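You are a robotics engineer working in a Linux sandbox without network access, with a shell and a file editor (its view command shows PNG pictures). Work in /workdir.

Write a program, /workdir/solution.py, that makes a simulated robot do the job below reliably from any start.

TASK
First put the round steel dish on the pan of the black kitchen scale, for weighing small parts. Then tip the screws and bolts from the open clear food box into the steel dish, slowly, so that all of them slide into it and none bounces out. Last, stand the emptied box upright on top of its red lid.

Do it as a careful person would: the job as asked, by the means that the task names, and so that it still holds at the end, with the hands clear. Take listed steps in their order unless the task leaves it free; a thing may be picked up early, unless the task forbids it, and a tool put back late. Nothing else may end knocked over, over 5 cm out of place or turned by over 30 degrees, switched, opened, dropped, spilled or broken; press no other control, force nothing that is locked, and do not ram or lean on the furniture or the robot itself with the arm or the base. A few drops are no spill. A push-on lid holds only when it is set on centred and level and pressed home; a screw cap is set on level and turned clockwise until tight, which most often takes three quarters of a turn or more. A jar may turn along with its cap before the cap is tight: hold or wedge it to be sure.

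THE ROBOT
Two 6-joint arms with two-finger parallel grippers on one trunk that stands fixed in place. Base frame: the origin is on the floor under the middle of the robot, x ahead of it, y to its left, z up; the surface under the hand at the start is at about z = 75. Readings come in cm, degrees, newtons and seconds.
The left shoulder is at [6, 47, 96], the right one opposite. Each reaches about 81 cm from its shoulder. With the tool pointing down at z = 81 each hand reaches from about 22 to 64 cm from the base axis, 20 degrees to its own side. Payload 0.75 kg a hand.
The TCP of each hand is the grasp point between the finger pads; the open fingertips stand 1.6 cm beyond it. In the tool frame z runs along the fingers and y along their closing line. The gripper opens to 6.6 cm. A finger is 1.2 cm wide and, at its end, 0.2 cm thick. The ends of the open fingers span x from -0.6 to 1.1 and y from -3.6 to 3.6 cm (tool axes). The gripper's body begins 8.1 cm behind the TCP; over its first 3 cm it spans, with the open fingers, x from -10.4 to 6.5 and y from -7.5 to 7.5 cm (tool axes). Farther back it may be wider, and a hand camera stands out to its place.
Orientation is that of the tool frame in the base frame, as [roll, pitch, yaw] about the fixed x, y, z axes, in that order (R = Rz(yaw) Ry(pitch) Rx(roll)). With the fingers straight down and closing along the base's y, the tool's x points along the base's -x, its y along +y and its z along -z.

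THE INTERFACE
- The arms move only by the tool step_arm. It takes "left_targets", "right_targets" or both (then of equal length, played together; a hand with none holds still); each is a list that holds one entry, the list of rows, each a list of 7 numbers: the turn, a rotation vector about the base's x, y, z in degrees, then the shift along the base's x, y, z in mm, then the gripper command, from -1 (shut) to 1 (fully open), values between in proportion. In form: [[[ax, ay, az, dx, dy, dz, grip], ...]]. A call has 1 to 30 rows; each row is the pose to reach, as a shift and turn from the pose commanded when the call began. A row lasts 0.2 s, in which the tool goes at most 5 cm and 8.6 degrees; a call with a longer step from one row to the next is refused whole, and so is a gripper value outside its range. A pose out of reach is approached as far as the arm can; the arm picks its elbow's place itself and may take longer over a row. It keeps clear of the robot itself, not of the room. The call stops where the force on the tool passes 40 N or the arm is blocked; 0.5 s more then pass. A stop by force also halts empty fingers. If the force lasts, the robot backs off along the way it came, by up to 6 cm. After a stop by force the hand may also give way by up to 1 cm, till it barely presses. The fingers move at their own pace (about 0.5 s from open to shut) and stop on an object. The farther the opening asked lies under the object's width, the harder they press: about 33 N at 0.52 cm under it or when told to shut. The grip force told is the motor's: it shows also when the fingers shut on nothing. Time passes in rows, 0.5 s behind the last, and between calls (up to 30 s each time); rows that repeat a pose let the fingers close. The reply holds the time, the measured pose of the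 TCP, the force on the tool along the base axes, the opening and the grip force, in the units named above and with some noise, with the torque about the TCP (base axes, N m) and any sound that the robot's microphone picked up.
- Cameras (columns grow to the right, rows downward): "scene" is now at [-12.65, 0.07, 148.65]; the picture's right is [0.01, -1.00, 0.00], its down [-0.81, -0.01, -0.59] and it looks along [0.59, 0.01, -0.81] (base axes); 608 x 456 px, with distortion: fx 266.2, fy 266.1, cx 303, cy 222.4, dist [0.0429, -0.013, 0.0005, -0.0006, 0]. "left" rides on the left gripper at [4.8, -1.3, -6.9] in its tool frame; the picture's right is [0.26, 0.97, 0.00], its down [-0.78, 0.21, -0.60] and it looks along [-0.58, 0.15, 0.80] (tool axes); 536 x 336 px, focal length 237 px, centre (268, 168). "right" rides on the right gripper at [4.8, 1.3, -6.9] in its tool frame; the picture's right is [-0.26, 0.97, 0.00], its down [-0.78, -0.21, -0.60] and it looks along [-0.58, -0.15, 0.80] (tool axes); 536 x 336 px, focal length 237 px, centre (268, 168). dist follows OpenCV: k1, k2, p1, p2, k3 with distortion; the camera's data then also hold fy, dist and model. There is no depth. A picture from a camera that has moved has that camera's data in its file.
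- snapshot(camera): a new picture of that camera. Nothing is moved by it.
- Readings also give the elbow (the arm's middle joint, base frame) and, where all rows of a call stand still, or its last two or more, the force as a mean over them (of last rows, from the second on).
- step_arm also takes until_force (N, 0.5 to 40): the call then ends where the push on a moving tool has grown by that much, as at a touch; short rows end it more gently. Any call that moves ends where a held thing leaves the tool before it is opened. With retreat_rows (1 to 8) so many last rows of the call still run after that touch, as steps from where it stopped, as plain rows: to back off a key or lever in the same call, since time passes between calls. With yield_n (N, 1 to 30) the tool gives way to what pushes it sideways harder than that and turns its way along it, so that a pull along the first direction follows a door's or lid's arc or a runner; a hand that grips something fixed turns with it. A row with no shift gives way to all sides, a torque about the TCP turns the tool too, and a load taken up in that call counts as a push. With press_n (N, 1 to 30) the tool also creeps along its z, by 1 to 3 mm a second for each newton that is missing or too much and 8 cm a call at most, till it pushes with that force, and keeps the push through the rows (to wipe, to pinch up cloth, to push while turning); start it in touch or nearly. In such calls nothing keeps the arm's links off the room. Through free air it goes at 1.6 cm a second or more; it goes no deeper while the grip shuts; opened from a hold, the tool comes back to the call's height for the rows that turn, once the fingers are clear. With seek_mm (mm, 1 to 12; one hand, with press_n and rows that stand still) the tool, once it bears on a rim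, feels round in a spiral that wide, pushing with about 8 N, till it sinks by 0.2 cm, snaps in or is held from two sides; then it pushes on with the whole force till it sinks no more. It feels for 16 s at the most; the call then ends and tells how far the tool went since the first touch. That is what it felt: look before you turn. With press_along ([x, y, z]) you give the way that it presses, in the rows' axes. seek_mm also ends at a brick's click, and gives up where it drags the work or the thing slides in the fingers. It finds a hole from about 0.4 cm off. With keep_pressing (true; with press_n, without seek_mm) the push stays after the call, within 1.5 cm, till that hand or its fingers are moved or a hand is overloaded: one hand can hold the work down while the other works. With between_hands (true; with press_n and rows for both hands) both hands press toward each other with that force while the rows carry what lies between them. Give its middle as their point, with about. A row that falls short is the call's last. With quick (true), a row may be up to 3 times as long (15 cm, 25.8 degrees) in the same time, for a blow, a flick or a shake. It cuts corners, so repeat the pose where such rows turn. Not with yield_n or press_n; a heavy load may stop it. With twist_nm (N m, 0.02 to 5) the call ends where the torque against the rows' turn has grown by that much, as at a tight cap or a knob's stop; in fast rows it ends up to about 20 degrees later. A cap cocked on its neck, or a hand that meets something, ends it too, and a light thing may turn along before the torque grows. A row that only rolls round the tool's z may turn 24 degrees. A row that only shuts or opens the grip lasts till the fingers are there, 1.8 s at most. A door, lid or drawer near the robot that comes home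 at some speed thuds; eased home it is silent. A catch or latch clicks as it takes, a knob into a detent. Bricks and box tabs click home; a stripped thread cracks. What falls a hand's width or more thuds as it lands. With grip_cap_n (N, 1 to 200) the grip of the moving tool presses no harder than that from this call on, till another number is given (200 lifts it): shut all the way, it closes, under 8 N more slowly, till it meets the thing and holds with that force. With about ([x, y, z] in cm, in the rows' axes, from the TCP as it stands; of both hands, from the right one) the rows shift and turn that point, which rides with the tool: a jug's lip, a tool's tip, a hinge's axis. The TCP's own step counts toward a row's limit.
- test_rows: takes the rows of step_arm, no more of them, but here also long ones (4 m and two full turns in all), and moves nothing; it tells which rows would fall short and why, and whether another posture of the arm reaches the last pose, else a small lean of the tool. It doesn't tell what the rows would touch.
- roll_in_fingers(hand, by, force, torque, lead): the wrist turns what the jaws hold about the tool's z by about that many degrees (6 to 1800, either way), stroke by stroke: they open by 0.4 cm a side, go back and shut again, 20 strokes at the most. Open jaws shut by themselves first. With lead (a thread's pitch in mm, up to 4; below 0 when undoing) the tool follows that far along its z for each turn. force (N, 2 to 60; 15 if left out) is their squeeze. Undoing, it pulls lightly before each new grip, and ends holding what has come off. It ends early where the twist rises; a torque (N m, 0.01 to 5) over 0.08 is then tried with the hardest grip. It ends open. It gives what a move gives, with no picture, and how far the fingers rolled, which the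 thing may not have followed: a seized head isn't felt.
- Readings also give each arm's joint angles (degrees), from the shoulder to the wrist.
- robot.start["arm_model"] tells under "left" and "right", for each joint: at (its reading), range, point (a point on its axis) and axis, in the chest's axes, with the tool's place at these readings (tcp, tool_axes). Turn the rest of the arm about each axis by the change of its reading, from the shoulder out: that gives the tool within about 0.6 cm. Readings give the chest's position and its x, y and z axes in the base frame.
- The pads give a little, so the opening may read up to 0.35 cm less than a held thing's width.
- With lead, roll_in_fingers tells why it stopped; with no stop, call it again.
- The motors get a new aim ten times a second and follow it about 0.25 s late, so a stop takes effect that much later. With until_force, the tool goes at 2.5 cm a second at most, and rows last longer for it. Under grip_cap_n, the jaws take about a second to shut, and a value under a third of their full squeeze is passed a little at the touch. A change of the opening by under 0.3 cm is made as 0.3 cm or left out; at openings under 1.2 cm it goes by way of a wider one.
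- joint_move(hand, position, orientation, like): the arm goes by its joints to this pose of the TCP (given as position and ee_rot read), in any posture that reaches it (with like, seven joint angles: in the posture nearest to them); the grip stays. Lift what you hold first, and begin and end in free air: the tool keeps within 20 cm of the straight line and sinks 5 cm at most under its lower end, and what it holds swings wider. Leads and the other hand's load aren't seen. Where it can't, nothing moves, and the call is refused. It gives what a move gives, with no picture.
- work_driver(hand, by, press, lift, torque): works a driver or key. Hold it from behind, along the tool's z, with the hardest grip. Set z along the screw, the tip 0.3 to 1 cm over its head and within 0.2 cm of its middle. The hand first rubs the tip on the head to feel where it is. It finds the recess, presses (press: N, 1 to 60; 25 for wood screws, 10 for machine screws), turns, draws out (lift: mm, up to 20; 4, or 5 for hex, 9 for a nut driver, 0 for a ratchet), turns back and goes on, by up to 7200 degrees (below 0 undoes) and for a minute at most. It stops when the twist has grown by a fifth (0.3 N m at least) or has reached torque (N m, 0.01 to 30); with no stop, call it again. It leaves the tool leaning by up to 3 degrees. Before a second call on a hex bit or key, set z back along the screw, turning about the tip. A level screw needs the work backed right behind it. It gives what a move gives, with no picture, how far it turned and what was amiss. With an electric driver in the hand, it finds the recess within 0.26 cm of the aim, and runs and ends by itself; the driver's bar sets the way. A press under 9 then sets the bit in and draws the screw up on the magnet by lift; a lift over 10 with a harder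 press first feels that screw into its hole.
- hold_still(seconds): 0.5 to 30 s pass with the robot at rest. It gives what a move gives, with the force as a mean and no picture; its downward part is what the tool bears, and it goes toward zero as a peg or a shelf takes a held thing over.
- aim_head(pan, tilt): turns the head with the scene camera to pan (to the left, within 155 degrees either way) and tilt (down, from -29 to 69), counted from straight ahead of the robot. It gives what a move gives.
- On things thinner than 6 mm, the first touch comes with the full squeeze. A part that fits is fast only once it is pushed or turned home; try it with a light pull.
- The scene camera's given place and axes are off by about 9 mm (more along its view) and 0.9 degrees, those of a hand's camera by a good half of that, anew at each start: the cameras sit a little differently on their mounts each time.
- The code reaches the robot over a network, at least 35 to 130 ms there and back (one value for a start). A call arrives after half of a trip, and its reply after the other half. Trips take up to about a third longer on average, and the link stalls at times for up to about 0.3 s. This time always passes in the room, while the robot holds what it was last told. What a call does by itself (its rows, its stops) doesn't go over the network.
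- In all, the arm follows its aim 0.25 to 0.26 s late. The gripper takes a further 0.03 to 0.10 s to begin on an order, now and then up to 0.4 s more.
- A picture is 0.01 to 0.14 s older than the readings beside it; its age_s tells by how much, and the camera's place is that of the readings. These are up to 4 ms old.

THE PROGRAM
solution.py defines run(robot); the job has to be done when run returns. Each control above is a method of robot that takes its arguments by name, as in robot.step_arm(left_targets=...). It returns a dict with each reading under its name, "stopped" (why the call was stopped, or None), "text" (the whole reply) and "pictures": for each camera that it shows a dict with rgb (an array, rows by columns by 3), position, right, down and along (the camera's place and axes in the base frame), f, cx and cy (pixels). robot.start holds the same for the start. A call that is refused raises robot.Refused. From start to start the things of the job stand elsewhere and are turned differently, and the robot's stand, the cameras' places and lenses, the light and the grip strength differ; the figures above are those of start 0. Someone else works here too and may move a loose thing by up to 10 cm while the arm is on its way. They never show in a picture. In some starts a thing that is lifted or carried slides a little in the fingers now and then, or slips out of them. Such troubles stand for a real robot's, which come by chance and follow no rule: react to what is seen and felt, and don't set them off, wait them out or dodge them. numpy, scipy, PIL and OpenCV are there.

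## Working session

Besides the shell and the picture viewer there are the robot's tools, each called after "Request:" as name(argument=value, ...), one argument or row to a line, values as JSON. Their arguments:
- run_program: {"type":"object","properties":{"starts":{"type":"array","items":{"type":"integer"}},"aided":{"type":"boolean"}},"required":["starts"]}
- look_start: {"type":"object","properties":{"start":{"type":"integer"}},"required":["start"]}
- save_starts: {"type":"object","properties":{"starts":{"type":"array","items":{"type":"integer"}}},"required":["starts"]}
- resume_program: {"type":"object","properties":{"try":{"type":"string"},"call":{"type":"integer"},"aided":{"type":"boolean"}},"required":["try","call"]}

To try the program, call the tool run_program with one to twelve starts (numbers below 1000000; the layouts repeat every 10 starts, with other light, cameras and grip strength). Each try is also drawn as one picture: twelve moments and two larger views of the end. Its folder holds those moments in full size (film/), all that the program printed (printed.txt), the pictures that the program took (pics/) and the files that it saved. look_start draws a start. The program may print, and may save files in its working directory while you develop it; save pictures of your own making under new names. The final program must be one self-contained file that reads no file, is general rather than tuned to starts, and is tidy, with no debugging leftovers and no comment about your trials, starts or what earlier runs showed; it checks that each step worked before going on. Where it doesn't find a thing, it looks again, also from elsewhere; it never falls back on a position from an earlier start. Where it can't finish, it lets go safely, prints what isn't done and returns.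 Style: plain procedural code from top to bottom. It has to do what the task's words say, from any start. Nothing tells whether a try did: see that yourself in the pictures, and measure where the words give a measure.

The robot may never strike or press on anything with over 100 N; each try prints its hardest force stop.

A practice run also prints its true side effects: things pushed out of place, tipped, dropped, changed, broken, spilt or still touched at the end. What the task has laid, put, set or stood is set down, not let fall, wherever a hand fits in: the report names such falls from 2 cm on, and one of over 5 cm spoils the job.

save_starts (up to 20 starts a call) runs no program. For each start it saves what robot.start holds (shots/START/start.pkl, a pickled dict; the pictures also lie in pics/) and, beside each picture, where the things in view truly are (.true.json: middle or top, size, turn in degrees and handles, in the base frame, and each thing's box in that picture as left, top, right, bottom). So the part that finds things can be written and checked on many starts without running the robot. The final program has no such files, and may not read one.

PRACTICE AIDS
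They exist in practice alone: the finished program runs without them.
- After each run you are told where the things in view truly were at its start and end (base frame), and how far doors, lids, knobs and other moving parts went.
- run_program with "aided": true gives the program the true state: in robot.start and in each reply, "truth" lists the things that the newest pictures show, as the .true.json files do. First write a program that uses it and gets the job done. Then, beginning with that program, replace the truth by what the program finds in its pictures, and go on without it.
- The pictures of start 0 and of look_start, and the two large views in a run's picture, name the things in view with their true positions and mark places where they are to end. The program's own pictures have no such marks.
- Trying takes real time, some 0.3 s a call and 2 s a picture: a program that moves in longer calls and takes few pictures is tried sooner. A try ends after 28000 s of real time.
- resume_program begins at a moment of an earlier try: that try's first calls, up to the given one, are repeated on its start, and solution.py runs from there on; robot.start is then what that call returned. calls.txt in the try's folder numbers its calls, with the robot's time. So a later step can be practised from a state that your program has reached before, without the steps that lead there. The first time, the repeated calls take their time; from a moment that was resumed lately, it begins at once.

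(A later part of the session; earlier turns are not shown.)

```bash
cd /workdir && wc dev/main.py && sed -n 1,420p dev/main.py
```

```text
  799  4744 36157 dev/main.py
"""Put the steel dish on the scale, tip the screws into it, and stand the emptied box on its lid.

Things are found by fitting their shapes to the edges in the pictures. The same fits feed a Kalman
filter that learns how far the joints and cameras are off from their readings, so the hands are
steered by their true poses. Poses are 4 x 4 matrices in the base frame; units are cm and degrees.
"""
from contextlib import suppress

import cv2
import numpy as np
from numpy.linalg import inv, norm
from scipy.spatial.transform import Rotation

TABLE = 75.0

# A shape is a stack of rings (radius, height) round a rectangular core (half length, half width).
# rim: the ring that shows from all sides; slack: how far the real thing may lie from the shape;
# least: the weakest fit that counts as seeing it; span: the range of y in which it is looked for.
SHAPES = {
    'scale': dict(core=(8.95, 6.45), rings=[(2.05, 0), (2, 1.77)],
                  rim=None, slack=.1, least=.25, span=(-35, 35)),
    'lid': dict(core=(5.38, 1.77), rings=[(3.08, .6), (3, 2.12)],
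                rim=None, slack=.1, least=.22, span=(-10, 55)),
    'dish': dict(core=(0, 0), rings=[(6.1, 1), (7.38, 4.2)],
                 rim=1, slack=.1, least=.22, span=(-52, 20)),
    'box': dict(core=(5.35, 1.78), rings=[(1.78, .3), (2.3, 6.05), (2.76, 6.07), (2.78, 5.65)],
                rim=1, slack=.3, least=.17, span=(0, 52)),
}
# What the dish and the box are to stand on, and where in its frame. The pan lies behind the display.
SEATS = {'dish': ('scale', (1.8, 0, 1.8)), 'box': ('lid', (0, 0, 2.05))}
# Which hand takes them, and its place and (yaw, pitch, lean) in their frame, astride the wall.
HANDS = {'dish': 'right', 'box': 'left'}
GRIPS = {'dish': ((0, -6.8, 3.7), (0, 0, 23)), 'box': ((-2.5, -4, 4.8), (0, 25, 10))}

SIDE = {'left': 1, 'right': -1}
JOINTS = [0, 1, 3, 4, 5, 6]
# By how many degrees friction makes each joint trail its command.
FRICTION = np.array([.16, 1, .46, .18, .28, .2])
# The open fingers in the left hand's picture; the right hand's picture is its mirror image.
FINGERS = [[(0, 80), (192, 78), (198, 125), (85, 336), (0, 336)],
           [(335, 150), (352, 122), (536, 250), (536, 336), (372, 336)]]
DIRECTIONS = 12

# The filter keeps six numbers for each part: an arm's joint offsets, or a small shift and turn of
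# a camera on its mount, of a thing, or of the newest picture alone.
PARTS = ['left arm', 'right arm', 'left', 'right', 'scene', *SHAPES, 'shake']
SLOT = {part: slice(6 * i, 6 * i + 6) for i, part in enumerate(PARTS)}


class Setback(Exception):
    """A step did not work out."""


# ---------------------------------------------------------------- poses

def pose(position=(0, 0, 0), rotation=np.eye(3)):
    T = np.eye(4)
    T[:3, :3], T[:3, 3] = rotation, position
    return T


def turn(axes, *angles):
    """The rotation by these angles about the named fixed axes, in that order."""
    return Rotation.from_euler(axes, [angles], degrees=True).as_matrix()[0]


def twist(v):
    """The pose for a shift and a rotation vector, or the poses for many."""
    v = np.asarray(v, float)
    T = np.zeros(v.shape[:-1] + (4, 4))
    T[..., :3, :3] = Rotation.from_rotvec(v[..., 3:], degrees=True).as_matrix()
    T[..., :3, 3], T[..., 3, 3] = v[..., :3], 1
    return T


def difference(start, goal):
    """The shift and the rotation vector that lead from one pose to another."""
    rotation = Rotation.from_matrix(goal[:3, :3] @ start[:3, :3].T)
    return np.r_[goal[:3, 3] - start[:3, 3], rotation.as_rotvec(degrees=True)]


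def heading(T):
    return np.degrees(np.arctan2(T[1, 0], T[0, 0]))


def level(T, rise=0.0):
    return pose(T[:3, 3] + [0, 0, rise], turn('z', heading(T)))


def downward(yaw, pitch=0, lean=0):
    """A hand pointing down, pitched forward, leaning to its left, then turned by yaw."""
    return turn('yxz', 180 - pitch, lean, yaw)


# ---------------------------------------------------------------- what is believed of the world

def new_world(robot):
    arm, hand_camera = [1.5, 1, 1, 3.5, 2, 3], [.35, .35, .6, .4, .4, .4]
    sigma = np.r_[arm, arm, hand_camera, hand_camera, [.5, .5, .8, 1.3, .8, .8], np.zeros(30)]
    return dict(robot=robot, reading=robot.start, x=np.zeros(len(sigma)), P=np.diag(sigma ** 2),
                things={}, holder={}, taken_from={}, calibrated=False, emptied=False,
                grip=dict.fromkeys(SIDE, 1), lag=dict.fromkeys(SIDE, 0 * FRICTION),
                random=np.random.default_rng(0))


def joint_angles(world, hand):
    return np.array(world['reading'][hand + '_joint angles'])[JOINTS]


def model_pose(world, hand, angles):
    """Where the arm's model puts the tool at these joint angles."""
    reading, model = world['reading'], world['robot'].start['arm_model'][hand]
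    at, axes, points = (np.array(model[key])[JOINTS] for key in ('at', 'axis', 'point'))
    T = pose(reading['chest position'], np.transpose(reading['chest axes']))
    for R, p in zip(Rotation.from_rotvec(axes * np.c_[angles - at], degrees=True).as_matrix(), points):
        T = T @ pose(p - R @ p, R)
    return T @ pose(model['tcp'])


def jacobian(world, hand, angles):
    T = model_pose(world, hand, angles)
    return np.transpose([difference(T, model_pose(world, hand, angles + d)) for d in .1 * np.eye(6)]) / .1


def arm_error(world, hand, x):
    """The transform from a hand's read pose to its true pose, in the arm's present posture."""
    read = joint_angles(world, hand)
    return model_pose(world, hand, read + x[SLOT[hand + ' arm']]) @ inv(model_pose(world, hand, read))


def hand_pose(world, hand, x=None):
    reading = world['reading']
    read = pose(reading[hand + '_position'], turn('xyz', *reading[hand + '_ee_rot']))
    return arm_error(world, hand, world['x'] if x is None else x) @ read


def thing_pose(world, name, x=None):
    x = world['x'] if x is None else x
    if name in world['holder']:
        return hand_pose(world, world['holder'][name], x) @ twist(x[SLOT[name]]) @ world['things'][name]
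    return world['things'][name] @ twist(x[SLOT[name]])


def camera_pose(world, view, x):
    camera = view['camera']
    T = view['pose'] @ twist(x[SLOT[camera]] + x[SLOT['shake']])
    return T if camera == 'scene' else arm_error(world, camera, x) @ T


def seen_pose(world, view, name, x):
    return inv(camera_pose(world, view, x)) @ thing_pose(world, name, x)


def loosen(world, part, sigma):
    world['P'][SLOT[part], SLOT[part]] += np.diag(np.square(sigma))


def forget(world, part, sigma):
    slot = SLOT[part]
    world['x'][slot] = world['P'][slot] = world['P'][:, slot] = 0
    loosen(world, part, sigma)


def seat(world, name):
    base, offset = SEATS[name]
    return level(thing_pose(world, base) @ pose(offset))


def is_seated(world, name):
    """Whether the dish stands well on the pan, or the box square and upright on the lid."""
    if name in world['holder'] or not {name, SEATS[name][0]} <= set(world['things']):
        return False
    T = inv(seat(world, name)) @ thing_pose(world, name)
    square = name == 'dish' or abs(T[0, 0]) > np.cos(np.radians(15))
    return norm(T[:3, 3]) < 1.8 and T[2, 2] > np.cos(np.radians(15)) and square


def outside(world, name, places):
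    """How far these places on the table lie outside a standing thing; below 0 within it."""
    if name not in world['things']:
        return np.full(len(places), np.inf)
    T, shape = thing_pose(world, name), SHAPES[name]
    local = abs((places - T[:2, 3]) @ T[:2, :2])
    return norm(np.maximum(local - shape['core'], 0), axis=1) - shape['rings'][0][0]


def footing(world, name, places):
    """The height at which a thing stands at these places, and whether it stands flat there."""
    if name not in SEATS:
        return np.full(len(places), TABLE), np.full(len(places), name == 'scale')
    base, offset = SEATS[name]
    gap = outside(world, base, places)
    return TABLE + offset[2] * (gap < 0), (gap > 7) | ((gap < -2) & (base == 'scale'))


def believe_standing(world, name, T, spread):
    """Start afresh from the belief that a thing stands within about `spread` of this pose."""
    (height,), (flat,) = footing(world, name, T[None, :2, 3])
    world['holder'].pop(name, None)
    world['things'][name] = level(T, height - T[2, 3])
    upright = [.02, .1, .1] if flat else [.3, 3, 3]
    forget(world, name, [spread, spread, *upright, 0 if name == 'dish' else 3 * spread])


def grip_in(name):
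    place, angles = GRIPS[name]
    return pose(place, downward(*angles))


def believe_held(world, name):
    """The fingers have shut on a thing: they may swing the dish, but lie flat on the box's wall."""
    held = inv(hand_pose(world, HANDS[name])) @ thing_pose(world, name)
    if name == 'box':
        held = twist(difference(np.eye(4), held @ grip_in(name)) * [1, 0, 1, 0, 1, 0]) @ inv(grip_in(name))
    world['things'][name], world['holder'][name] = held, HANDS[name]
    forget(world, name, {'dish': [1, .6, .4, 5, 5, 12], 'box': [.6, .1, .6, 1, 3, 1]}[name])


# ---------------------------------------------------------------- shapes in pictures

def surface(name, count):
    """Points round each ring, their tangents, and the normals of the faces under and over them."""
    (a, b), rings, up = SHAPES[name]['core'], np.array(SHAPES[name]['rings']), np.array([0, 0, 1.0])
    angle = np.radians(np.r_[np.add.outer([0, 90, 180, 270], np.linspace(0, 90, 10)).ravel(), 360])
    corner = np.repeat([(a, b), (-a, b), (-a, -b), (a, -b), (a, b)], [10, 10, 10, 10, 1], axis=0)
    edge = corner + rings[:, 0].max() * np.c_[np.cos(angle), np.sin(angle)]
    length = np.r_[0, np.cumsum(norm(np.diff(edge, axis=0), axis=1))]
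    stations = (np.arange(count) + .5) / count * length[-1]
    x, y, angle = (np.interp(stations, length, v) for v in (*corner.T, angle))
    core, out = np.c_[x, y, 0 * x], np.c_[np.cos(angle), np.sin(angle), 0 * x]
    points = np.concatenate([core + r * out + z * up for r, z in rings])
    faces = np.concatenate([dz * out - dr * up for dr, dz in [(1, 0), *np.diff(rings, axis=0), (-1, 0)]])
    return points, np.tile(np.cross(up, out), (len(rings), 1)), faces[:-count], faces[count:]


def project(view, T, points):
    """The pixels of a thing's points, for one pose or many in the camera's frame."""
    seen = points @ np.swapaxes(T[..., :3, :3], -1, -2) + T[..., None, :3, 3]
    x, y = (np.clip(seen[..., i] / np.maximum(seen[..., 2], 1e-3), -1.6, 1.6) for i in (0, 1))
    if 'dist' in view:
        (k1, k2, p1, p2, k3), r2 = view['dist'], x * x + y * y
        scale = 1 + r2 * (k1 + r2 * (k2 + r2 * k3))
        x, y = (x * scale + 2 * p1 * x * y + p2 * (r2 + 2 * x * x),
                y * scale + 2 * p2 * x * y + p1 * (r2 + 2 * y * y))
    return np.stack([view['f'] * x + view['cx'], view.get('fy', view['f']) * y + view['cy']], -1)


def outline(view, name, T, count):
    """A shape's points, their places and normal angles in the picture, and how well each shows."""
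    points, tangents, under, over = surface(name, count)
    eye = inv(T)[..., :3, 3]
    sees_under, sees_over = (eye @ face.T > (face * points).sum(1) for face in (under, over))
    is_edge = (sees_under != sees_over) | (np.arange(len(points)) // count == SHAPES[name]['rim'])
    places = project(view, T, points)
    along = (project(view, T, points + .05 * tangents) - places) / .05
    broadside = np.minimum(1, norm(along, axis=-1) * norm(eye, axis=-1, keepdims=True) / view['f'])
    return points, places, np.arctan2(along[..., 0], -along[..., 1]), is_edge * broadside


def pixels(view, places):
    """Row and column indices for places in the picture, kept within it."""
    index = np.clip(np.rint(places), 0, np.array(view['clear'].shape[::-1]) - 1).astype(int)
    return index[..., 1], index[..., 0]


def grow(mask, size):
    return cv2.dilate(np.uint8(mask), np.ones((size, size), np.uint8)) > 0


def read_picture(world, camera, picture):
    """A view: the picture, its colour gradients, and its thin edges sorted by direction."""
    axes = np.transpose([picture['right'], picture['down'], picture['along']])
    view = dict(picture, camera=camera, pose=pose(picture['position'], Rotation.from_matrix(axes).as_matrix()))
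    forget(world, 'shake', [.1, .1, .3, .05, .05, .05] if camera == 'scene' else [.08, .08, .15, .15, .15, .15])

    r, g, b = cv2.GaussianBlur(picture['rgb'].astype(np.float32), (0, 0), .9).transpose(2, 0, 1)
    grey = (r + g + b) / 3
    view['brightness'], view['red'] = grey / (np.percentile(grey, 70) + 1), r > 1.45 * g + 10
    colour = np.dstack([grey, r - g, (r + g) / 2 - b])
    light = cv2.GaussianBlur(grey, (0, 0), 8)[..., None] + 60
    view['gx'], view['gy'] = (cv2.Sobel(colour, -1, *d, scale=1 / 8) / light for d in ((1, 0), (0, 1)))

    clear = np.pad(np.ones_like(grey, np.uint8)[4:-4, 4:-4], 4)
    if camera != 'scene':
        cv2.fillPoly(clear, np.int32(FINGERS), 0)
    view['clear'] = (clear[:, ::-1] if camera == 'right' else clear) > 0

    v, u = np.mgrid[-6:7, -6:7]
    slopes, crests = [], []
    for angle in np.arange(DIRECTIONS) * np.pi / DIRECTIONS:
        c, s = np.cos(angle), np.sin(angle)
        across, along = c * u + s * v, c * v - s * u
        streak = np.exp(-.5 * (across / .5) ** 2 - .5 * (along / 2.5) ** 2)
        slope = norm(cv2.filter2D(c * view['gx'] + s * view['gy'], -1, streak / streak.sum()), axis=2)
        slopes.append(slope)
        crests.append(slope >= .9 * cv2.dilate(slope, np.uint8((abs(across) < 2.3) & (abs(along) < .6))))
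    slopes = np.float32(slopes)
    view['grain'] = 4 * np.median(slopes) + .002
    edges = np.maximum(slopes - 1.5 * np.roll(slopes, DIRECTIONS // 2, 0), 0)
    view['edges'] = edges / (edges + view['grain']) * crests * (slopes > .8 * slopes.max(0))
    return view


def single_out(world, view, name):
    """Note in the view where a thing can show, and the edges that may be its own, blurred to three widths."""
    free = view['clear'].copy()
    for other in PARTS[PARTS.index('scale'):PARTS.index(name)]:
        if other in world['things']:
            _, places, _, shown = outline(view, other, seen_pose(world, view, other, world['x']), 300)
            taken = np.zeros_like(free)
            taken[pixels(view, places[shown > 0])] = True
            free &= ~grow(taken, 5)
    if name == 'box':
        free &= ~grow(view['brightness'] < .35, 7)
    tint = {'scale': view['brightness'] < .5, 'lid': view['red']}.get(name, free)
    edges = np.float32(view['edges'] * (free & grow(tint, 7)))
    maps = []
    for size, blur in ((7, 2), (3, 1.3), (3, .6)):
        disc = cv2.getStructuringElement(cv2.MORPH_ELLIPSE, (size, size))
        wide = np.array([cv2.GaussianBlur(cv2.dilate(e, disc), (0, 0), blur) for e in edges])
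        maps.append(wide - cv2.GaussianBlur(wide.mean(0), (0, 0), 8))
    view[name] = dict(free=free, maps=maps)


def support(view, name, T, sharpness, count=40):
    """How much edge lies along a shape's outline at each pose, and how much of the outline shows."""
    _, places, angle, shown = outline(view, name, T, count)
    index = pixels(view, places)
    shown = shown * view[name]['free'][index]
    direction = np.rint(angle * DIRECTIONS / np.pi).astype(int) % DIRECTIONS
    edge = view[name]['maps'][sharpness][(direction, *index)]
    return (edge * shown).sum(-1) / count, shown.sum(-1) / count


def quality(world, view, name, x):
    edge, shown = support(view, name, seen_pose(world, view, name, x), 2, 120)
    return edge / (shown + .2)


# ---------------------------------------------------------------- fitting

def sensitivity(world, view, name, x):
    """A thing's pose in the camera's frame, and how that changes with each of the filter's numbers."""
    T = seen_pose(world, view, name, x)
    J = np.zeros((6, len(x)))
    hands = {view['camera'], world['holder'].get(name)} & set(SIDE)
    for part in ['shake', view['camera'], name, *(hand + ' arm' for hand in hands)]:
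        for i in range(len(x))[SLOT[part]]:
            varied = seen_pose(world, view, name, x + .01 * (np.arange(len(x)) == i))
            J[:, i] = difference(np.eye(4), inv(T) @ varied) / .01
    return T, J


def search(world, view, names):
    """Among the states that the belief allows, home in on the one whose outlines meet most edges."""
    linear = [(name, *sensitivity(world, view, name, world['x'])) for name in names]
    root = np.linalg.cholesky(world['P'] + 1e-9 * np.eye(len(world['x'])))
    effect = np.vstack([J * np.c_[[1, 1, 1, .15, .15, .15]] for _, _, J in linear]) @ root
    _, strength, directions = np.linalg.svd(effect, full_matrices=False)
    modes, finest = root @ directions.T, .04 / np.maximum(strength, .04)
    guesses = np.vstack([0 * strength, world['random'].normal(0, 1.3, (3000, len(strength)))])
    for stage in range(9):
        guesses = np.clip(guesses, -3.5, 3.5)
        changes = guesses @ modes.T
        score = sum(support(view, name, T @ twist(changes @ J.T), stage // 3)[0] for name, T, J in linear)
        best = guesses[np.argsort(.004 * (guesses ** 2).sum(1) - score)[:max(8, 60 >> stage // 2)]]
        near = np.repeat(best, 800 // len(best), 0)
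        scatter = .35 * finest ** ((stage + 1) / 9)
        guesses = np.vstack([best, near + world['random'].normal(size=near.shape) * scatter])
    return world['x'] + modes @ best[0]


def nearest_edges(view, places, normals, reach):
    """How far along each normal the likeliest edge lies, and its strength from 0 to 1."""
    offsets = np.arange(-reach, reach + .01, .25)
    lines = np.float32(places[:, None] + offsets[:, None] * normals[:, None])
    gx, gy = (cv2.remap(view[key], lines, None, cv2.INTER_CUBIC) for key in ('gx', 'gy'))
    c, s = normals.T[:, :, None, None]
    across, along = norm(c * gx + s * gy, axis=2), norm(c * gy - s * gx, axis=2)
    crest = (across[:, 1:-1] >= across[:, :-2]) & (across[:, 1:-1] > across[:, 2:])
    edge = np.maximum(across - 1.5 * along, 0) * np.pad(crest, ((0, 0), (1, 1)))
    edge = edge / (edge + view['grain'])
    pick = np.argmax(edge * np.exp(-.5 * (offsets / reach) ** 2), 1)
    return offsets[pick], edge[np.arange(len(places)), pick]


def refine(world, view, names, x):
    """The filter's update, iterated from the state x: the new state and its covariance."""
    prior = inv(world['P'] + 1e-9 * np.eye(len(x)))
    for reach in (4, 3, 2.5, 2.5):
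        information, pull = prior.copy(), prior @ (world['x'] - x)
        for name in names:
            T, J = sensitivity(world, view, name, x)
            points, places, angle, shown = outline(view, name, T, 120)
            use = shown * view[name]['free'][pixels(view, places)] > 0
            if use.sum() < 10:
                continue
            normals = np.c_[np.cos(angle[use]), np.sin(angle[use])]
            offset, strength = nearest_edges(view, places[use], normals, reach)
            moved = project(view, T @ twist(.01 * np.eye(6)), points[use]) - places[use]
            A = (moved * normals).sum(2).T / .01 @ J
            variance = 1 + (SHAPES[name]['slack'] * view['f'] / norm(T[:3, 3])) ** 2
            weight = shown[use] * strength * (strength > .2) / (1 + (offset / (.4 * reach)) ** 2) / variance
            information += A.T @ (A * weight[:, None])
            pull += A.T @ (weight * offset)
        x = x + np.linalg.solve(information, pull)
    return x, inv(information)


def observe(world, view, names):
    """Learn from those of the things that show about where they are believed to be; return them."""
    for name in names:
        single_out(world, view, name)
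    x = search(world, view, names)
    seen = [name for name in names if quality(world, view, name, x) > SHAPES[name]['least']]
    if seen:
        world['x'], world['P'] = refine(world, view, seen, x)
    return seen
```

```bash
cd /workdir && sed -n 421,1000p dev/main.py
```

```text
def sweep(world, view, name):
    """The few likeliest poses of a thing that stands anywhere within its hand's reach."""
    camera = camera_pose(world, view, world['x'])
    step = 3.5 * (camera[2, 3] - TABLE) / view['f']
    ahead, across = np.arange(18, 68, step), np.arange(*SHAPES[name]['span'], step)
    headings = {'dish': [0], 'scale': np.arange(-90, 90, 10)}.get(name, np.arange(-110, 70, 10))
    grid = np.reshape(np.meshgrid(ahead, across, 0, 0, 0, headings), (6, -1)).T
    if name == 'box':
        grid = grid[outside(world, 'scale', grid[:, :2]) > 3]
    grid[:, 2] = footing(world, name, grid[:, :2])[0]
    score = np.concatenate([support(view, name, inv(camera) @ twist(part), 0, 20)[0]
                            for part in np.array_split(grid, len(grid) // 2000 + 1)])
    poses = []
    for _ in range(3):
        best = grid[score.argmax()]
        poses.append(twist(best))
        score[norm(grid[:, :2] - best[:2], axis=1) < 6] = -1
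    return poses


def locate(world, view, name, anywhere=False):
    """Find a standing thing where it was, near there, or anywhere; tell whether it was found."""
    single_out(world, view, name)
    starts = [None, thing_pose(world, name)] if name in world['things'] else []
    results = []
    for start in starts + (sweep(world, view, name) if anywhere else []):
        trial = dict(world, **{key: world[key].copy() for key in ('x', 'P', 'things')})
        if start is not None:
            believe_standing(trial, name, start, 4)
        x = search(trial, view, [name])
        if start is not None:
            loosen(trial, name, [10, 10, 0, 0, 0, 0])
        fit = quality(trial, view, name, x)
        results.append((fit * (1.5 if start is None else 1), fit, trial, x))
    _, fit, trial, x = max(results, key=lambda result: result[0])
    if fit < SHAPES[name]['least']:
        return False
    world['things'] = trial['things']
    world['x'], world['P'] = refine(trial, view, [name], x)
    return True


def follow(world, view, name):
    """See how a held thing lies in the fingers now, since it may have slid."""
    loosen(world, name, {'dish': [.2, .1, .4, 3, 3, 3], 'box': [.5, .03, .5, .5, 2, .5]}[name])
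    observe(world, view, [name])


def shows_screws(world, view):
    """Whether dark specks lie on the floor of the held box, seen from above against the bare table."""
    T = seen_pose(world, view, 'box', world['x'])
    ring = surface('box', 40)[0][:40] * [.97, .94, 1]
    floor = np.zeros(view['clear'].shape, np.uint8)
    cv2.fillConvexPoly(floor, cv2.convexHull(np.int32(project(view, T, np.r_[ring, ring + [0, 0, .5]]))), 1)
    hand = T @ inv(thing_pose(world, 'box')) @ hand_pose(world, 'left')
    tip, root = project(view, hand, np.array([[0, 0, 1.6], [0, 0, -8]])).astype(int).tolist()
    cv2.line(floor, tip, root, 0, int(3 * view['f'] / norm(T[:3, 3])))
    blue = cv2.GaussianBlur(np.ascontiguousarray(view['rgb'][..., 2]), (0, 0), 1)
    around = np.minimum(cv2.morphologyEx(blue, cv2.MORPH_CLOSE, np.ones((9, 9))), cv2.medianBlur(blue, 15))
    return np.sum((blue < .77 * around) & (floor > 0) & view['clear']) > 8


# ---------------------------------------------------------------- moving

def holds(world, hand):
    return .1 < world['reading'][hand + '_opening'] < 1.5


def nudge(world, hand, way, count, lever=np.zeros(3), **options):
    """Shift and turn a hand by `way` in so many rows; return why it was stopped, if it was.

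    The turn is about the point from which `lever` leads to the TCP. The rows lead each joint by as
    much as friction will hold it back.
    """
    angles, lag = joint_angles(world, hand), world['lag'][hand]
    J = jacobian(world, hand, angles)
    rows, last, lead = [], np.zeros(6), J @ lag
    for part in np.linspace(0, way, count + 1)[1:]:
        part[:3] += twist(part)[:3, :3] @ lever - lever
        change, last = np.linalg.pinv(J, 1e-3) @ (part - last), part
        angles = angles + change
        lag = np.clip(lag + np.clip(10 * change, -FRICTION, FRICTION), -FRICTION, FRICTION)
        J = jacobian(world, hand, angles)
        row = part + J @ lag - lead
        rows.append([*row[3:].tolist(), *(10 * row[:3]).tolist(), world['grip'][hand]])
    world['reading'] = world['robot'].step_arm(**{hand + '_targets': [rows]}, **options)
    world['lag'][hand] = 0 * lag if world['reading']['stopped'] else lag
    return world['reading']['stopped']


def set_grip(world, hand, command):
    world['grip'][hand] = command
    nudge(world, hand, np.zeros(6), 4)


def move(world, hand, goal, load=None, fixes=0, speed=2.5, spin=5):
    """Bring a hand, or its load, to a pose. Each leg and fix starts from where it has really got to."""
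    def here():
        return thing_pose(world, load) if load else hand_pose(world, hand)

    def parts(way, shift, angle):
        return int(max(norm(way[:3]) / shift, norm(way[3:]) / angle)) + 1

    for legs in [*range(parts(difference(here(), goal), 15, 30), 0, -1), *[1] * fixes]:
        way = difference(here(), goal) / legs
        if parts(way, .35, 1.5) == 1:
            break
        lever = (hand_pose(world, hand) - here())[:3, 3]
        stopped = nudge(world, hand, way, min(30, parts(way, speed, spin) + 1), lever)
        if stopped or (load and not holds(world, hand)):
            raise Setback(stopped or f'the {load} has left the hand')


def carry(world, name, goal, fixes=0, speed=2, spin=5):
    move(world, HANDS[name], goal, name, fixes, speed, spin)


def park(world, hand):
    """Take a hand straight up, then out to its side, clear of the scene camera's view."""
    here = hand_pose(world, hand)
    move(world, hand, pose((0, 0, max(0, TABLE + 19 - here[2, 3]))) @ here)
    move(world, hand, pose((25, 40 * SIDE[hand], TABLE + 30), downward(0)))


def look(world, camera):
    world['reading'] = world['robot'].hold_still(seconds=.5)
    return read_picture(world, camera, world['robot'].snapshot(camera=camera)['pictures'][camera])


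def look_at(world, hand, target, angles, distance):
    """Look at a point with a hand's camera, from as near to this stance as the arm reaches."""
    side, rotation = SIDE[hand], downward(*angles)
    in_sight = np.array([4.8, -1.3 * side, -6.9]) + distance * np.array([-.35, .09 * side, .93])
    position = target - rotation @ in_sight
    shoulder_to_wrist = position - 20 * rotation[:, 2] - (6, 47 * side, 96)
    position -= shoulder_to_wrist * max(0, 1 - 57 / norm(shoulder_to_wrist))
    move(world, hand, pose(position, rotation))
    return look(world, hand)


def look_at_held_box(world):
    """The right hand's camera looks across into the box that the left hand holds."""
    target = thing_pose(world, 'box')[:3, 3] + (1, 0, 2)
    reach = target[:2] - (6, -47)
    bearing = np.degrees(np.arctan2(reach[1], reach[0]))
    pitch = np.interp(norm(reach), (70, 90), (15, 40))
    return look_at(world, 'right', target, (bearing + 10, pitch, 0), 28)


# ---------------------------------------------------------------- finding the things

def seek(world, name):
    """Look for a thing from above, with the camera of the hand on its side."""
    hand = 'left' if name in ('lid', 'box') else 'right'
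    side = SIDE[hand]
    for x, y in ((36, 22), (52, 22), (40, 0), (42, 40)):
        park(world, hand)
        view = look_at(world, hand, np.array([x, y * side, TABLE]), (-25 * side, 15, 0), 38)
        if locate(world, view, name, anywhere=True):
            park(world, hand)
            return
    raise Setback(f'the {name} is not to be seen')


def survey(world):
    """With both hands out of the way, see where each thing stands."""
    for hand in SIDE:
        park(world, hand)
    world['robot'].aim_head(pan=0, tilt=42)
    view = look(world, 'scene')
    for name in SHAPES:
        if not locate(world, view, name, anywhere=True):
            seek(world, name)


def calibrate(world):
    """Each hand looks at the things from very different stances, which shows up its joints' errors."""
    stances = {'left': [(0, 25, 10), (-80, 15, 10), (10, -20, -45), (60, -10, -10)],
               'right': [(70, 10, 0), (0, -15, 45), (0, 10, 15)]}
    for hand, neighbour in (('left', 'lid'), ('right', 'dish')):
        target = .73 * seat(world, 'dish')[:3, 3] + .27 * thing_pose(world, neighbour)[:3, 3]
        good = [len(observe(world, look_at(world, hand, target, angles, 31), list(SHAPES))) > 1
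                for angles in stances[hand]]
        park(world, hand)
        if sum(good) < 2:
            raise Setback(f'the {hand} camera does not show the things where they should be')
    world['calibrated'] = True


# ---------------------------------------------------------------- taking and setting down

def grip_pose(world, name):
    T = thing_pose(world, name)
    return (pose(T[:3, 3]) if name == 'dish' else level(T)) @ grip_in(name)


def close_in(world, name):
    """Bring the open hand over a thing in two stages; tell whether it stayed where it was expected."""
    hand = HANDS[name]
    for standoff in ((4.5, 3.3, -12), (0, 0, -6)):
        expected = grip_pose(world, name)
        move(world, hand, expected @ pose(standoff), fixes=1)
        if not locate(world, look(world, hand), name):
            seek(world, name)
            return False
        if norm(difference(expected, grip_pose(world, name))[:3]) > 1.5:
            return False
    return True


def pick_up(world, name):
    hand = HANDS[name]
    if not any(close_in(world, name) for _ in range(4)):
        raise Setback(f'the {name} does not stay in one place')
    move(world, hand, grip_pose(world, name), fixes=3, speed=1)
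    world['taken_from'][name] = level(thing_pose(world, name))
    set_grip(world, hand, -1)
    believe_held(world, name)
    if not holds(world, hand):
        raise Setback(f'the fingers missed the wall of the {name}')
    carry(world, name, level(thing_pose(world, name), 4.3), fixes=2, speed=1)


def let_go(world, name):
    hand = HANDS[name]
    believe_standing(world, name, thing_pose(world, name), 1)
    set_grip(world, hand, -.3)
    move(world, hand, hand_pose(world, hand) @ pose((0, 0, -8)))
    set_grip(world, hand, 1)


def feel_down(world, hand, depth, force):
    """Lower a hand till it meets this force. It is set going first, so that friction is not taken for it."""
    down = np.array([0, 0, -1, 0, 0, 0])
    return nudge(world, hand, .4 * down, 3) or nudge(world, hand, depth * down, 25, until_force=force)


def set_down(world, name, goal):
    """Lower a thing from above its place till it touches, then let go."""
    hand = HANDS[name]
    carry(world, name, level(goal, 1.6), fixes=1, speed=.7)
    for force in (5, 8):
        if not feel_down(world, hand, 4, force):
            raise Setback(f'the {name} met nothing under it')
        if thing_pose(world, name)[2, 3] < goal[2, 3] + .8:
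            break
    let_go(world, name)


def set_on_seat(world, name, watch):
    """Carry a thing over its seat, line it up by the views that `watch` gives, and set it down."""
    def goal():
        T = seat(world, name)
        return pose(T[:3, 3], level(thing_pose(world, name))[:3, :3]) if name == 'dish' else T

    base = SEATS[name][0]
    for _ in range(4):
        carry(world, name, level(goal(), 3), fixes=2)
        view = watch(world)
        follow(world, view, name)
        if not locate(world, view, base):
            raise Setback(f'the {base} is not where it was')
        if norm(difference(thing_pose(world, name), goal())[:2]) < .6:
            break
    set_down(world, name, goal())


def make_safe(world):
    """Put back what is held, or else lower it where it is, and take the hands away."""
    failures = (Setback, world['robot'].Refused)
    for name, hand in list(world['holder'].items()):
        with suppress(*failures):
            if holds(world, hand):
                here, place = pose((0, 0, 3)) @ thing_pose(world, name), world['taken_from'][name]
                carry(world, name, here, fixes=1, speed=1)
                carry(world, name, level(place, np.clip(here[2, 3] - place[2, 3], 4, 9)), fixes=2, speed=1.5)
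                set_down(world, name, place)
        with suppress(*failures):
            if name in world['holder']:
                if holds(world, hand):
                    feel_down(world, hand, 15, 10)
                let_go(world, name)
    for hand in SIDE:
        with suppress(*failures):
            set_grip(world, hand, 1)
            park(world, hand)


# ---------------------------------------------------------------- pouring

def pouring_pose(world, tilt, height):
    """The box tilted over a corner, its lowest point so high over the dish's foot.

    While it is not yet steep it keeps off to its own side; from then on the corner's edge, down
    which the screws slide, is centred over the dish.
    """
    rotation = turn('zyz', -45, tilt, 60)
    corner = np.array([(7.37, 3.77, 6.1), (6.2, 2.8, 0)]) @ rotation.T
    aim = thing_pose(world, 'dish')[:3, 3] + (-.5, -.8, height) + max(0, 1 - tilt / 55) * np.array([-2, 22, 0])
    return pose(aim - np.r_[corner[:, :2].mean(0), corner[:, 2].min()], rotation)


def pour(world):
    """Dip a corner of the box into the dish and tilt it on slowly, while the right hand's camera watches."""
    high, low = 7, 3.4
    watching = pose(thing_pose(world, 'dish')[:3, 3] + (4, -16, 14), downward(112, 18))
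    move(world, 'right', watching, fixes=1)
    follow(world, look(world, 'right'), 'box')
    carry(world, 'box', level(thing_pose(world, 'box'), 3), speed=1)
    for tilt in (5, 15, 30, 45, 60):
        carry(world, 'box', pouring_pose(world, tilt, high), speed=1, spin=2)
    view = look(world, 'right')
    if not observe(world, view, ['dish']):
        raise Setback('the dish is not where it was')
    follow(world, view, 'box')
    carry(world, 'box', pouring_pose(world, 60, low), fixes=3, speed=.5)
    for tilt in range(65, 125, 5):
        if tilt % 10:
            follow(world, look(world, 'right'), 'box')
        carry(world, 'box', pouring_pose(world, tilt, low), speed=.4, spin=1)
    world['robot'].hold_still(seconds=1.5)
    carry(world, 'box', pouring_pose(world, 120, high + 1), fixes=2, speed=1)
    for tilt in (100, 80, 60, 35, 10):
        carry(world, 'box', pouring_pose(world, tilt, high + 1), spin=4)


def is_empty(world):
    """Hold the box level over the bare table where it stood, and look into it."""
    x, y = world['taken_from']['box'][:2, 3]
    place = pose((x, max(y + 2, thing_pose(world, 'dish')[1, 3] + 21), TABLE), turn('z', -90))
    carry(world, 'box', level(place, 8))
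    carry(world, 'box', level(place, 5), fixes=1)
    view = look_at_held_box(world)
    follow(world, view, 'box')
    return not shows_screws(world, view)


# ---------------------------------------------------------------- the job

def do_job(world):
    """Do those steps that are still open, checking each."""
    survey(world)
    if not world['calibrated']:
        calibrate(world)

    if not is_seated(world, 'dish'):
        pick_up(world, 'dish')
        follow(world, look(world, 'scene'), 'dish')
        set_on_seat(world, 'dish', lambda world: look(world, 'scene'))
        survey(world)
        if not is_seated(world, 'dish'):
            raise Setback('the dish does not stand well on the pan')

    if not (world['emptied'] and is_seated(world, 'box')):
        pick_up(world, 'box')
        for _ in range(3):
            if not world['emptied']:
                pour(world)
                world['emptied'] = is_empty(world)
        set_on_seat(world, 'box', look_at_held_box)
        survey(world)
        if not (is_seated(world, 'dish') and is_seated(world, 'box')):
            raise Setback('the dish or the box does not stand well')


def run(robot):
    world = new_world(robot)
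    for _ in range(6):
        try:
            do_job(world)
            break
        except (Setback, robot.Refused) as problem:
            print('Setback:', problem)
            make_safe(world)
    steps = {'the dish is not on the pan': is_seated(world, 'dish'),
             'the box was not seen empty': world['emptied'],
             'the box is not on its lid': is_seated(world, 'box')}
    missing = [complaint for complaint, done in steps.items() if not done]
    print('Not done: ' + '; '.join(missing) if missing else 'Done.')
```

```bash
cd /workdir && cat dev/wrap.py && cat solution.py && cat dev/brief.py && ls runs
```

```text
import sys,os,pickle,time,importlib,traceback
sys.path.insert(0,'/workdir/dev')
import numpy as np
np.set_printoptions(precision=1,suppress=True,linewidth=200)
import main
NAME={'scale':'kitchen scale','lid':'lid','dish':'steel parts dish','box':'food box'}
HALF={'scale':.9,'lid':1.3,'dish':2.1,'box':3.05}
def run(robot,tweak=None):
    importlib.reload(main); M=main
    F=open('log.txt','w'); L=[]; S={'truth':None,'q':[],'calls':0}
    pickle.dump({k:v for k,v in robot.start.items() if k!='pictures'},open('start.pkl','wb'))
    def P(*a): print(*a,file=F,flush=True)
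    def things():
        t=S['truth']; return (t['things'] if isinstance(t,dict) else t) or []
    def tr(n):
        t=[x for x in things() if x['name']==NAME[n]]
        return t[0] if t else None
    def state(w,n):
        if n not in w['things']: return n+' ?'
        T=M.thing_pose(w,n); c=(T@[0,0,HALF[n],1])[:3]; t=tr(n); tilt=np.degrees(np.arccos(min(1,T[2,2])))
        return f"{n} {c} h{M.heading(T):.0f} t{tilt:.0f}"+(f" ERR {c-t['centre']} true t{t['tilt']} low {t['foot_top_z'][0]}" if t else '')
    def stack(): return [f.name for f in traceback.extract_stack() if f.filename.endswith('main.py') and f.name not in('run','do_job','<listcomp>','<genexpr>','<lambda>')]
    def look(w,cam):
        w['reading']=robot.hold_still(seconds=.5); r=robot.snapshot(camera=cam); S['truth']=r.get('truth'); S['calls']+=2
        tag='/'.join(stack())
        L.append(dict(tag=tag,cam=cam,pic=dict(r['pictures'][cam]),r={k:v for k,v in w['reading'].items() if k!='pictures'},truth=S['truth'],
            w={k:w[k].copy() for k in('x','P','things','holder')}))
        P(f"#{len(L)-1} call {S['calls']} t{w['reading']['time_s']} LOOK {cam} {tag}")
        return M.read_picture(w,cam,r['pictures'][cam])
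    M.look=look
    oq=M.quality
    def quality(w,v,n,x):
        q=oq(w,v,n,x); S['q'].append(f'{n[0]}{q*100:.0f}'); return q
    M.quality=quality
    def wrapv(fn):
        o=getattr(M,fn)
        def f(w,v,names,*a,**k):
            S['q']=[]; r=o(w,v,names,*a,**k)
            P('    ',fn,r,' '.join(S['q']),'|',' | '.join(state(w,n) for n in([names] if isinstance(names,str) else names)))
            L[-1]['after']={k:w[k].copy() for k in('x','P','things','holder')}
            return r
        setattr(M,fn,f)
    wrapv('observe'); wrapv('locate')
    on=M.nudge
    def nudge(w,h,way,count,*a,**o):
        r=on(w,h,way,count,*a,**o); R=w['reading']; S['truth']=R.get('truth'); S['calls']+=1
        x=[l[:150] for l in R['text'].split('\n') if not l.startswith(('left_','right_','left j','right j','chest','head','time_s'))]
        held=[n for n,hh in w['holder'].items() if hh==h]
        P(f"  c{S['calls']} {h[0]} {(stack()or[''])[0]} {way} n{count} -> {M.hand_pose(w,h)[:3,3]} F{np.array(R[h+'_wrist_force']).round().astype(int)} o{R[h+'_opening']}",*(state(w,n) for n in held),*x)
        if 'pour' in stack() and S['truth']: P('        screws',[x['centre'] for x in things() if x['name'].endswith(('bolt','screw'))])
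        return r
    M.nudge=nudge
    osc=M.shows_screws
    def shows(w,v):
        r=osc(w,v); P('     screws seen',r); return r
    M.shows_screws=shows
    if tweak: tweak(M)
    t0=time.time()
    try: M.run(robot)
    finally:
        pickle.dump(L,open('log.pkl','wb')); P('real',time.time()-t0); F.close()
import sys; sys.path.insert(0,'/workdir/dev')
import wrap
def run(robot): wrap.run(robot)
import sys,re
# prints the chosen parts of a log compactly
run,pat=sys.argv[1],sys.argv[2]
for l in open(f'/workdir/runs/{run}/log.txt'):
    if re.search(pat,l):
        l=re.sub(r'\[\s+','[',re.sub(r' +',' ',l.rstrip())); l=re.sub(r'\. ',' ',l).replace('.]',']').replace('-0 ','0 ')
        print(l[:int(sys.argv[3]) if len(sys.argv)>3 else 200])
002_start0
003_start0
004_start0
005_start1
005_start2
005_start3
005_start4
005_start5
005_start6
006_start11
006_start7
006_start8
006_start9
007_start10
007_start12
007_start13
007_start14
007_start15
007_start16
008_start11
009_start11
009_start12
009_start13
009_start14
009_start15
009_start16
010_start11
010_start12
010_start14
010_start15
```

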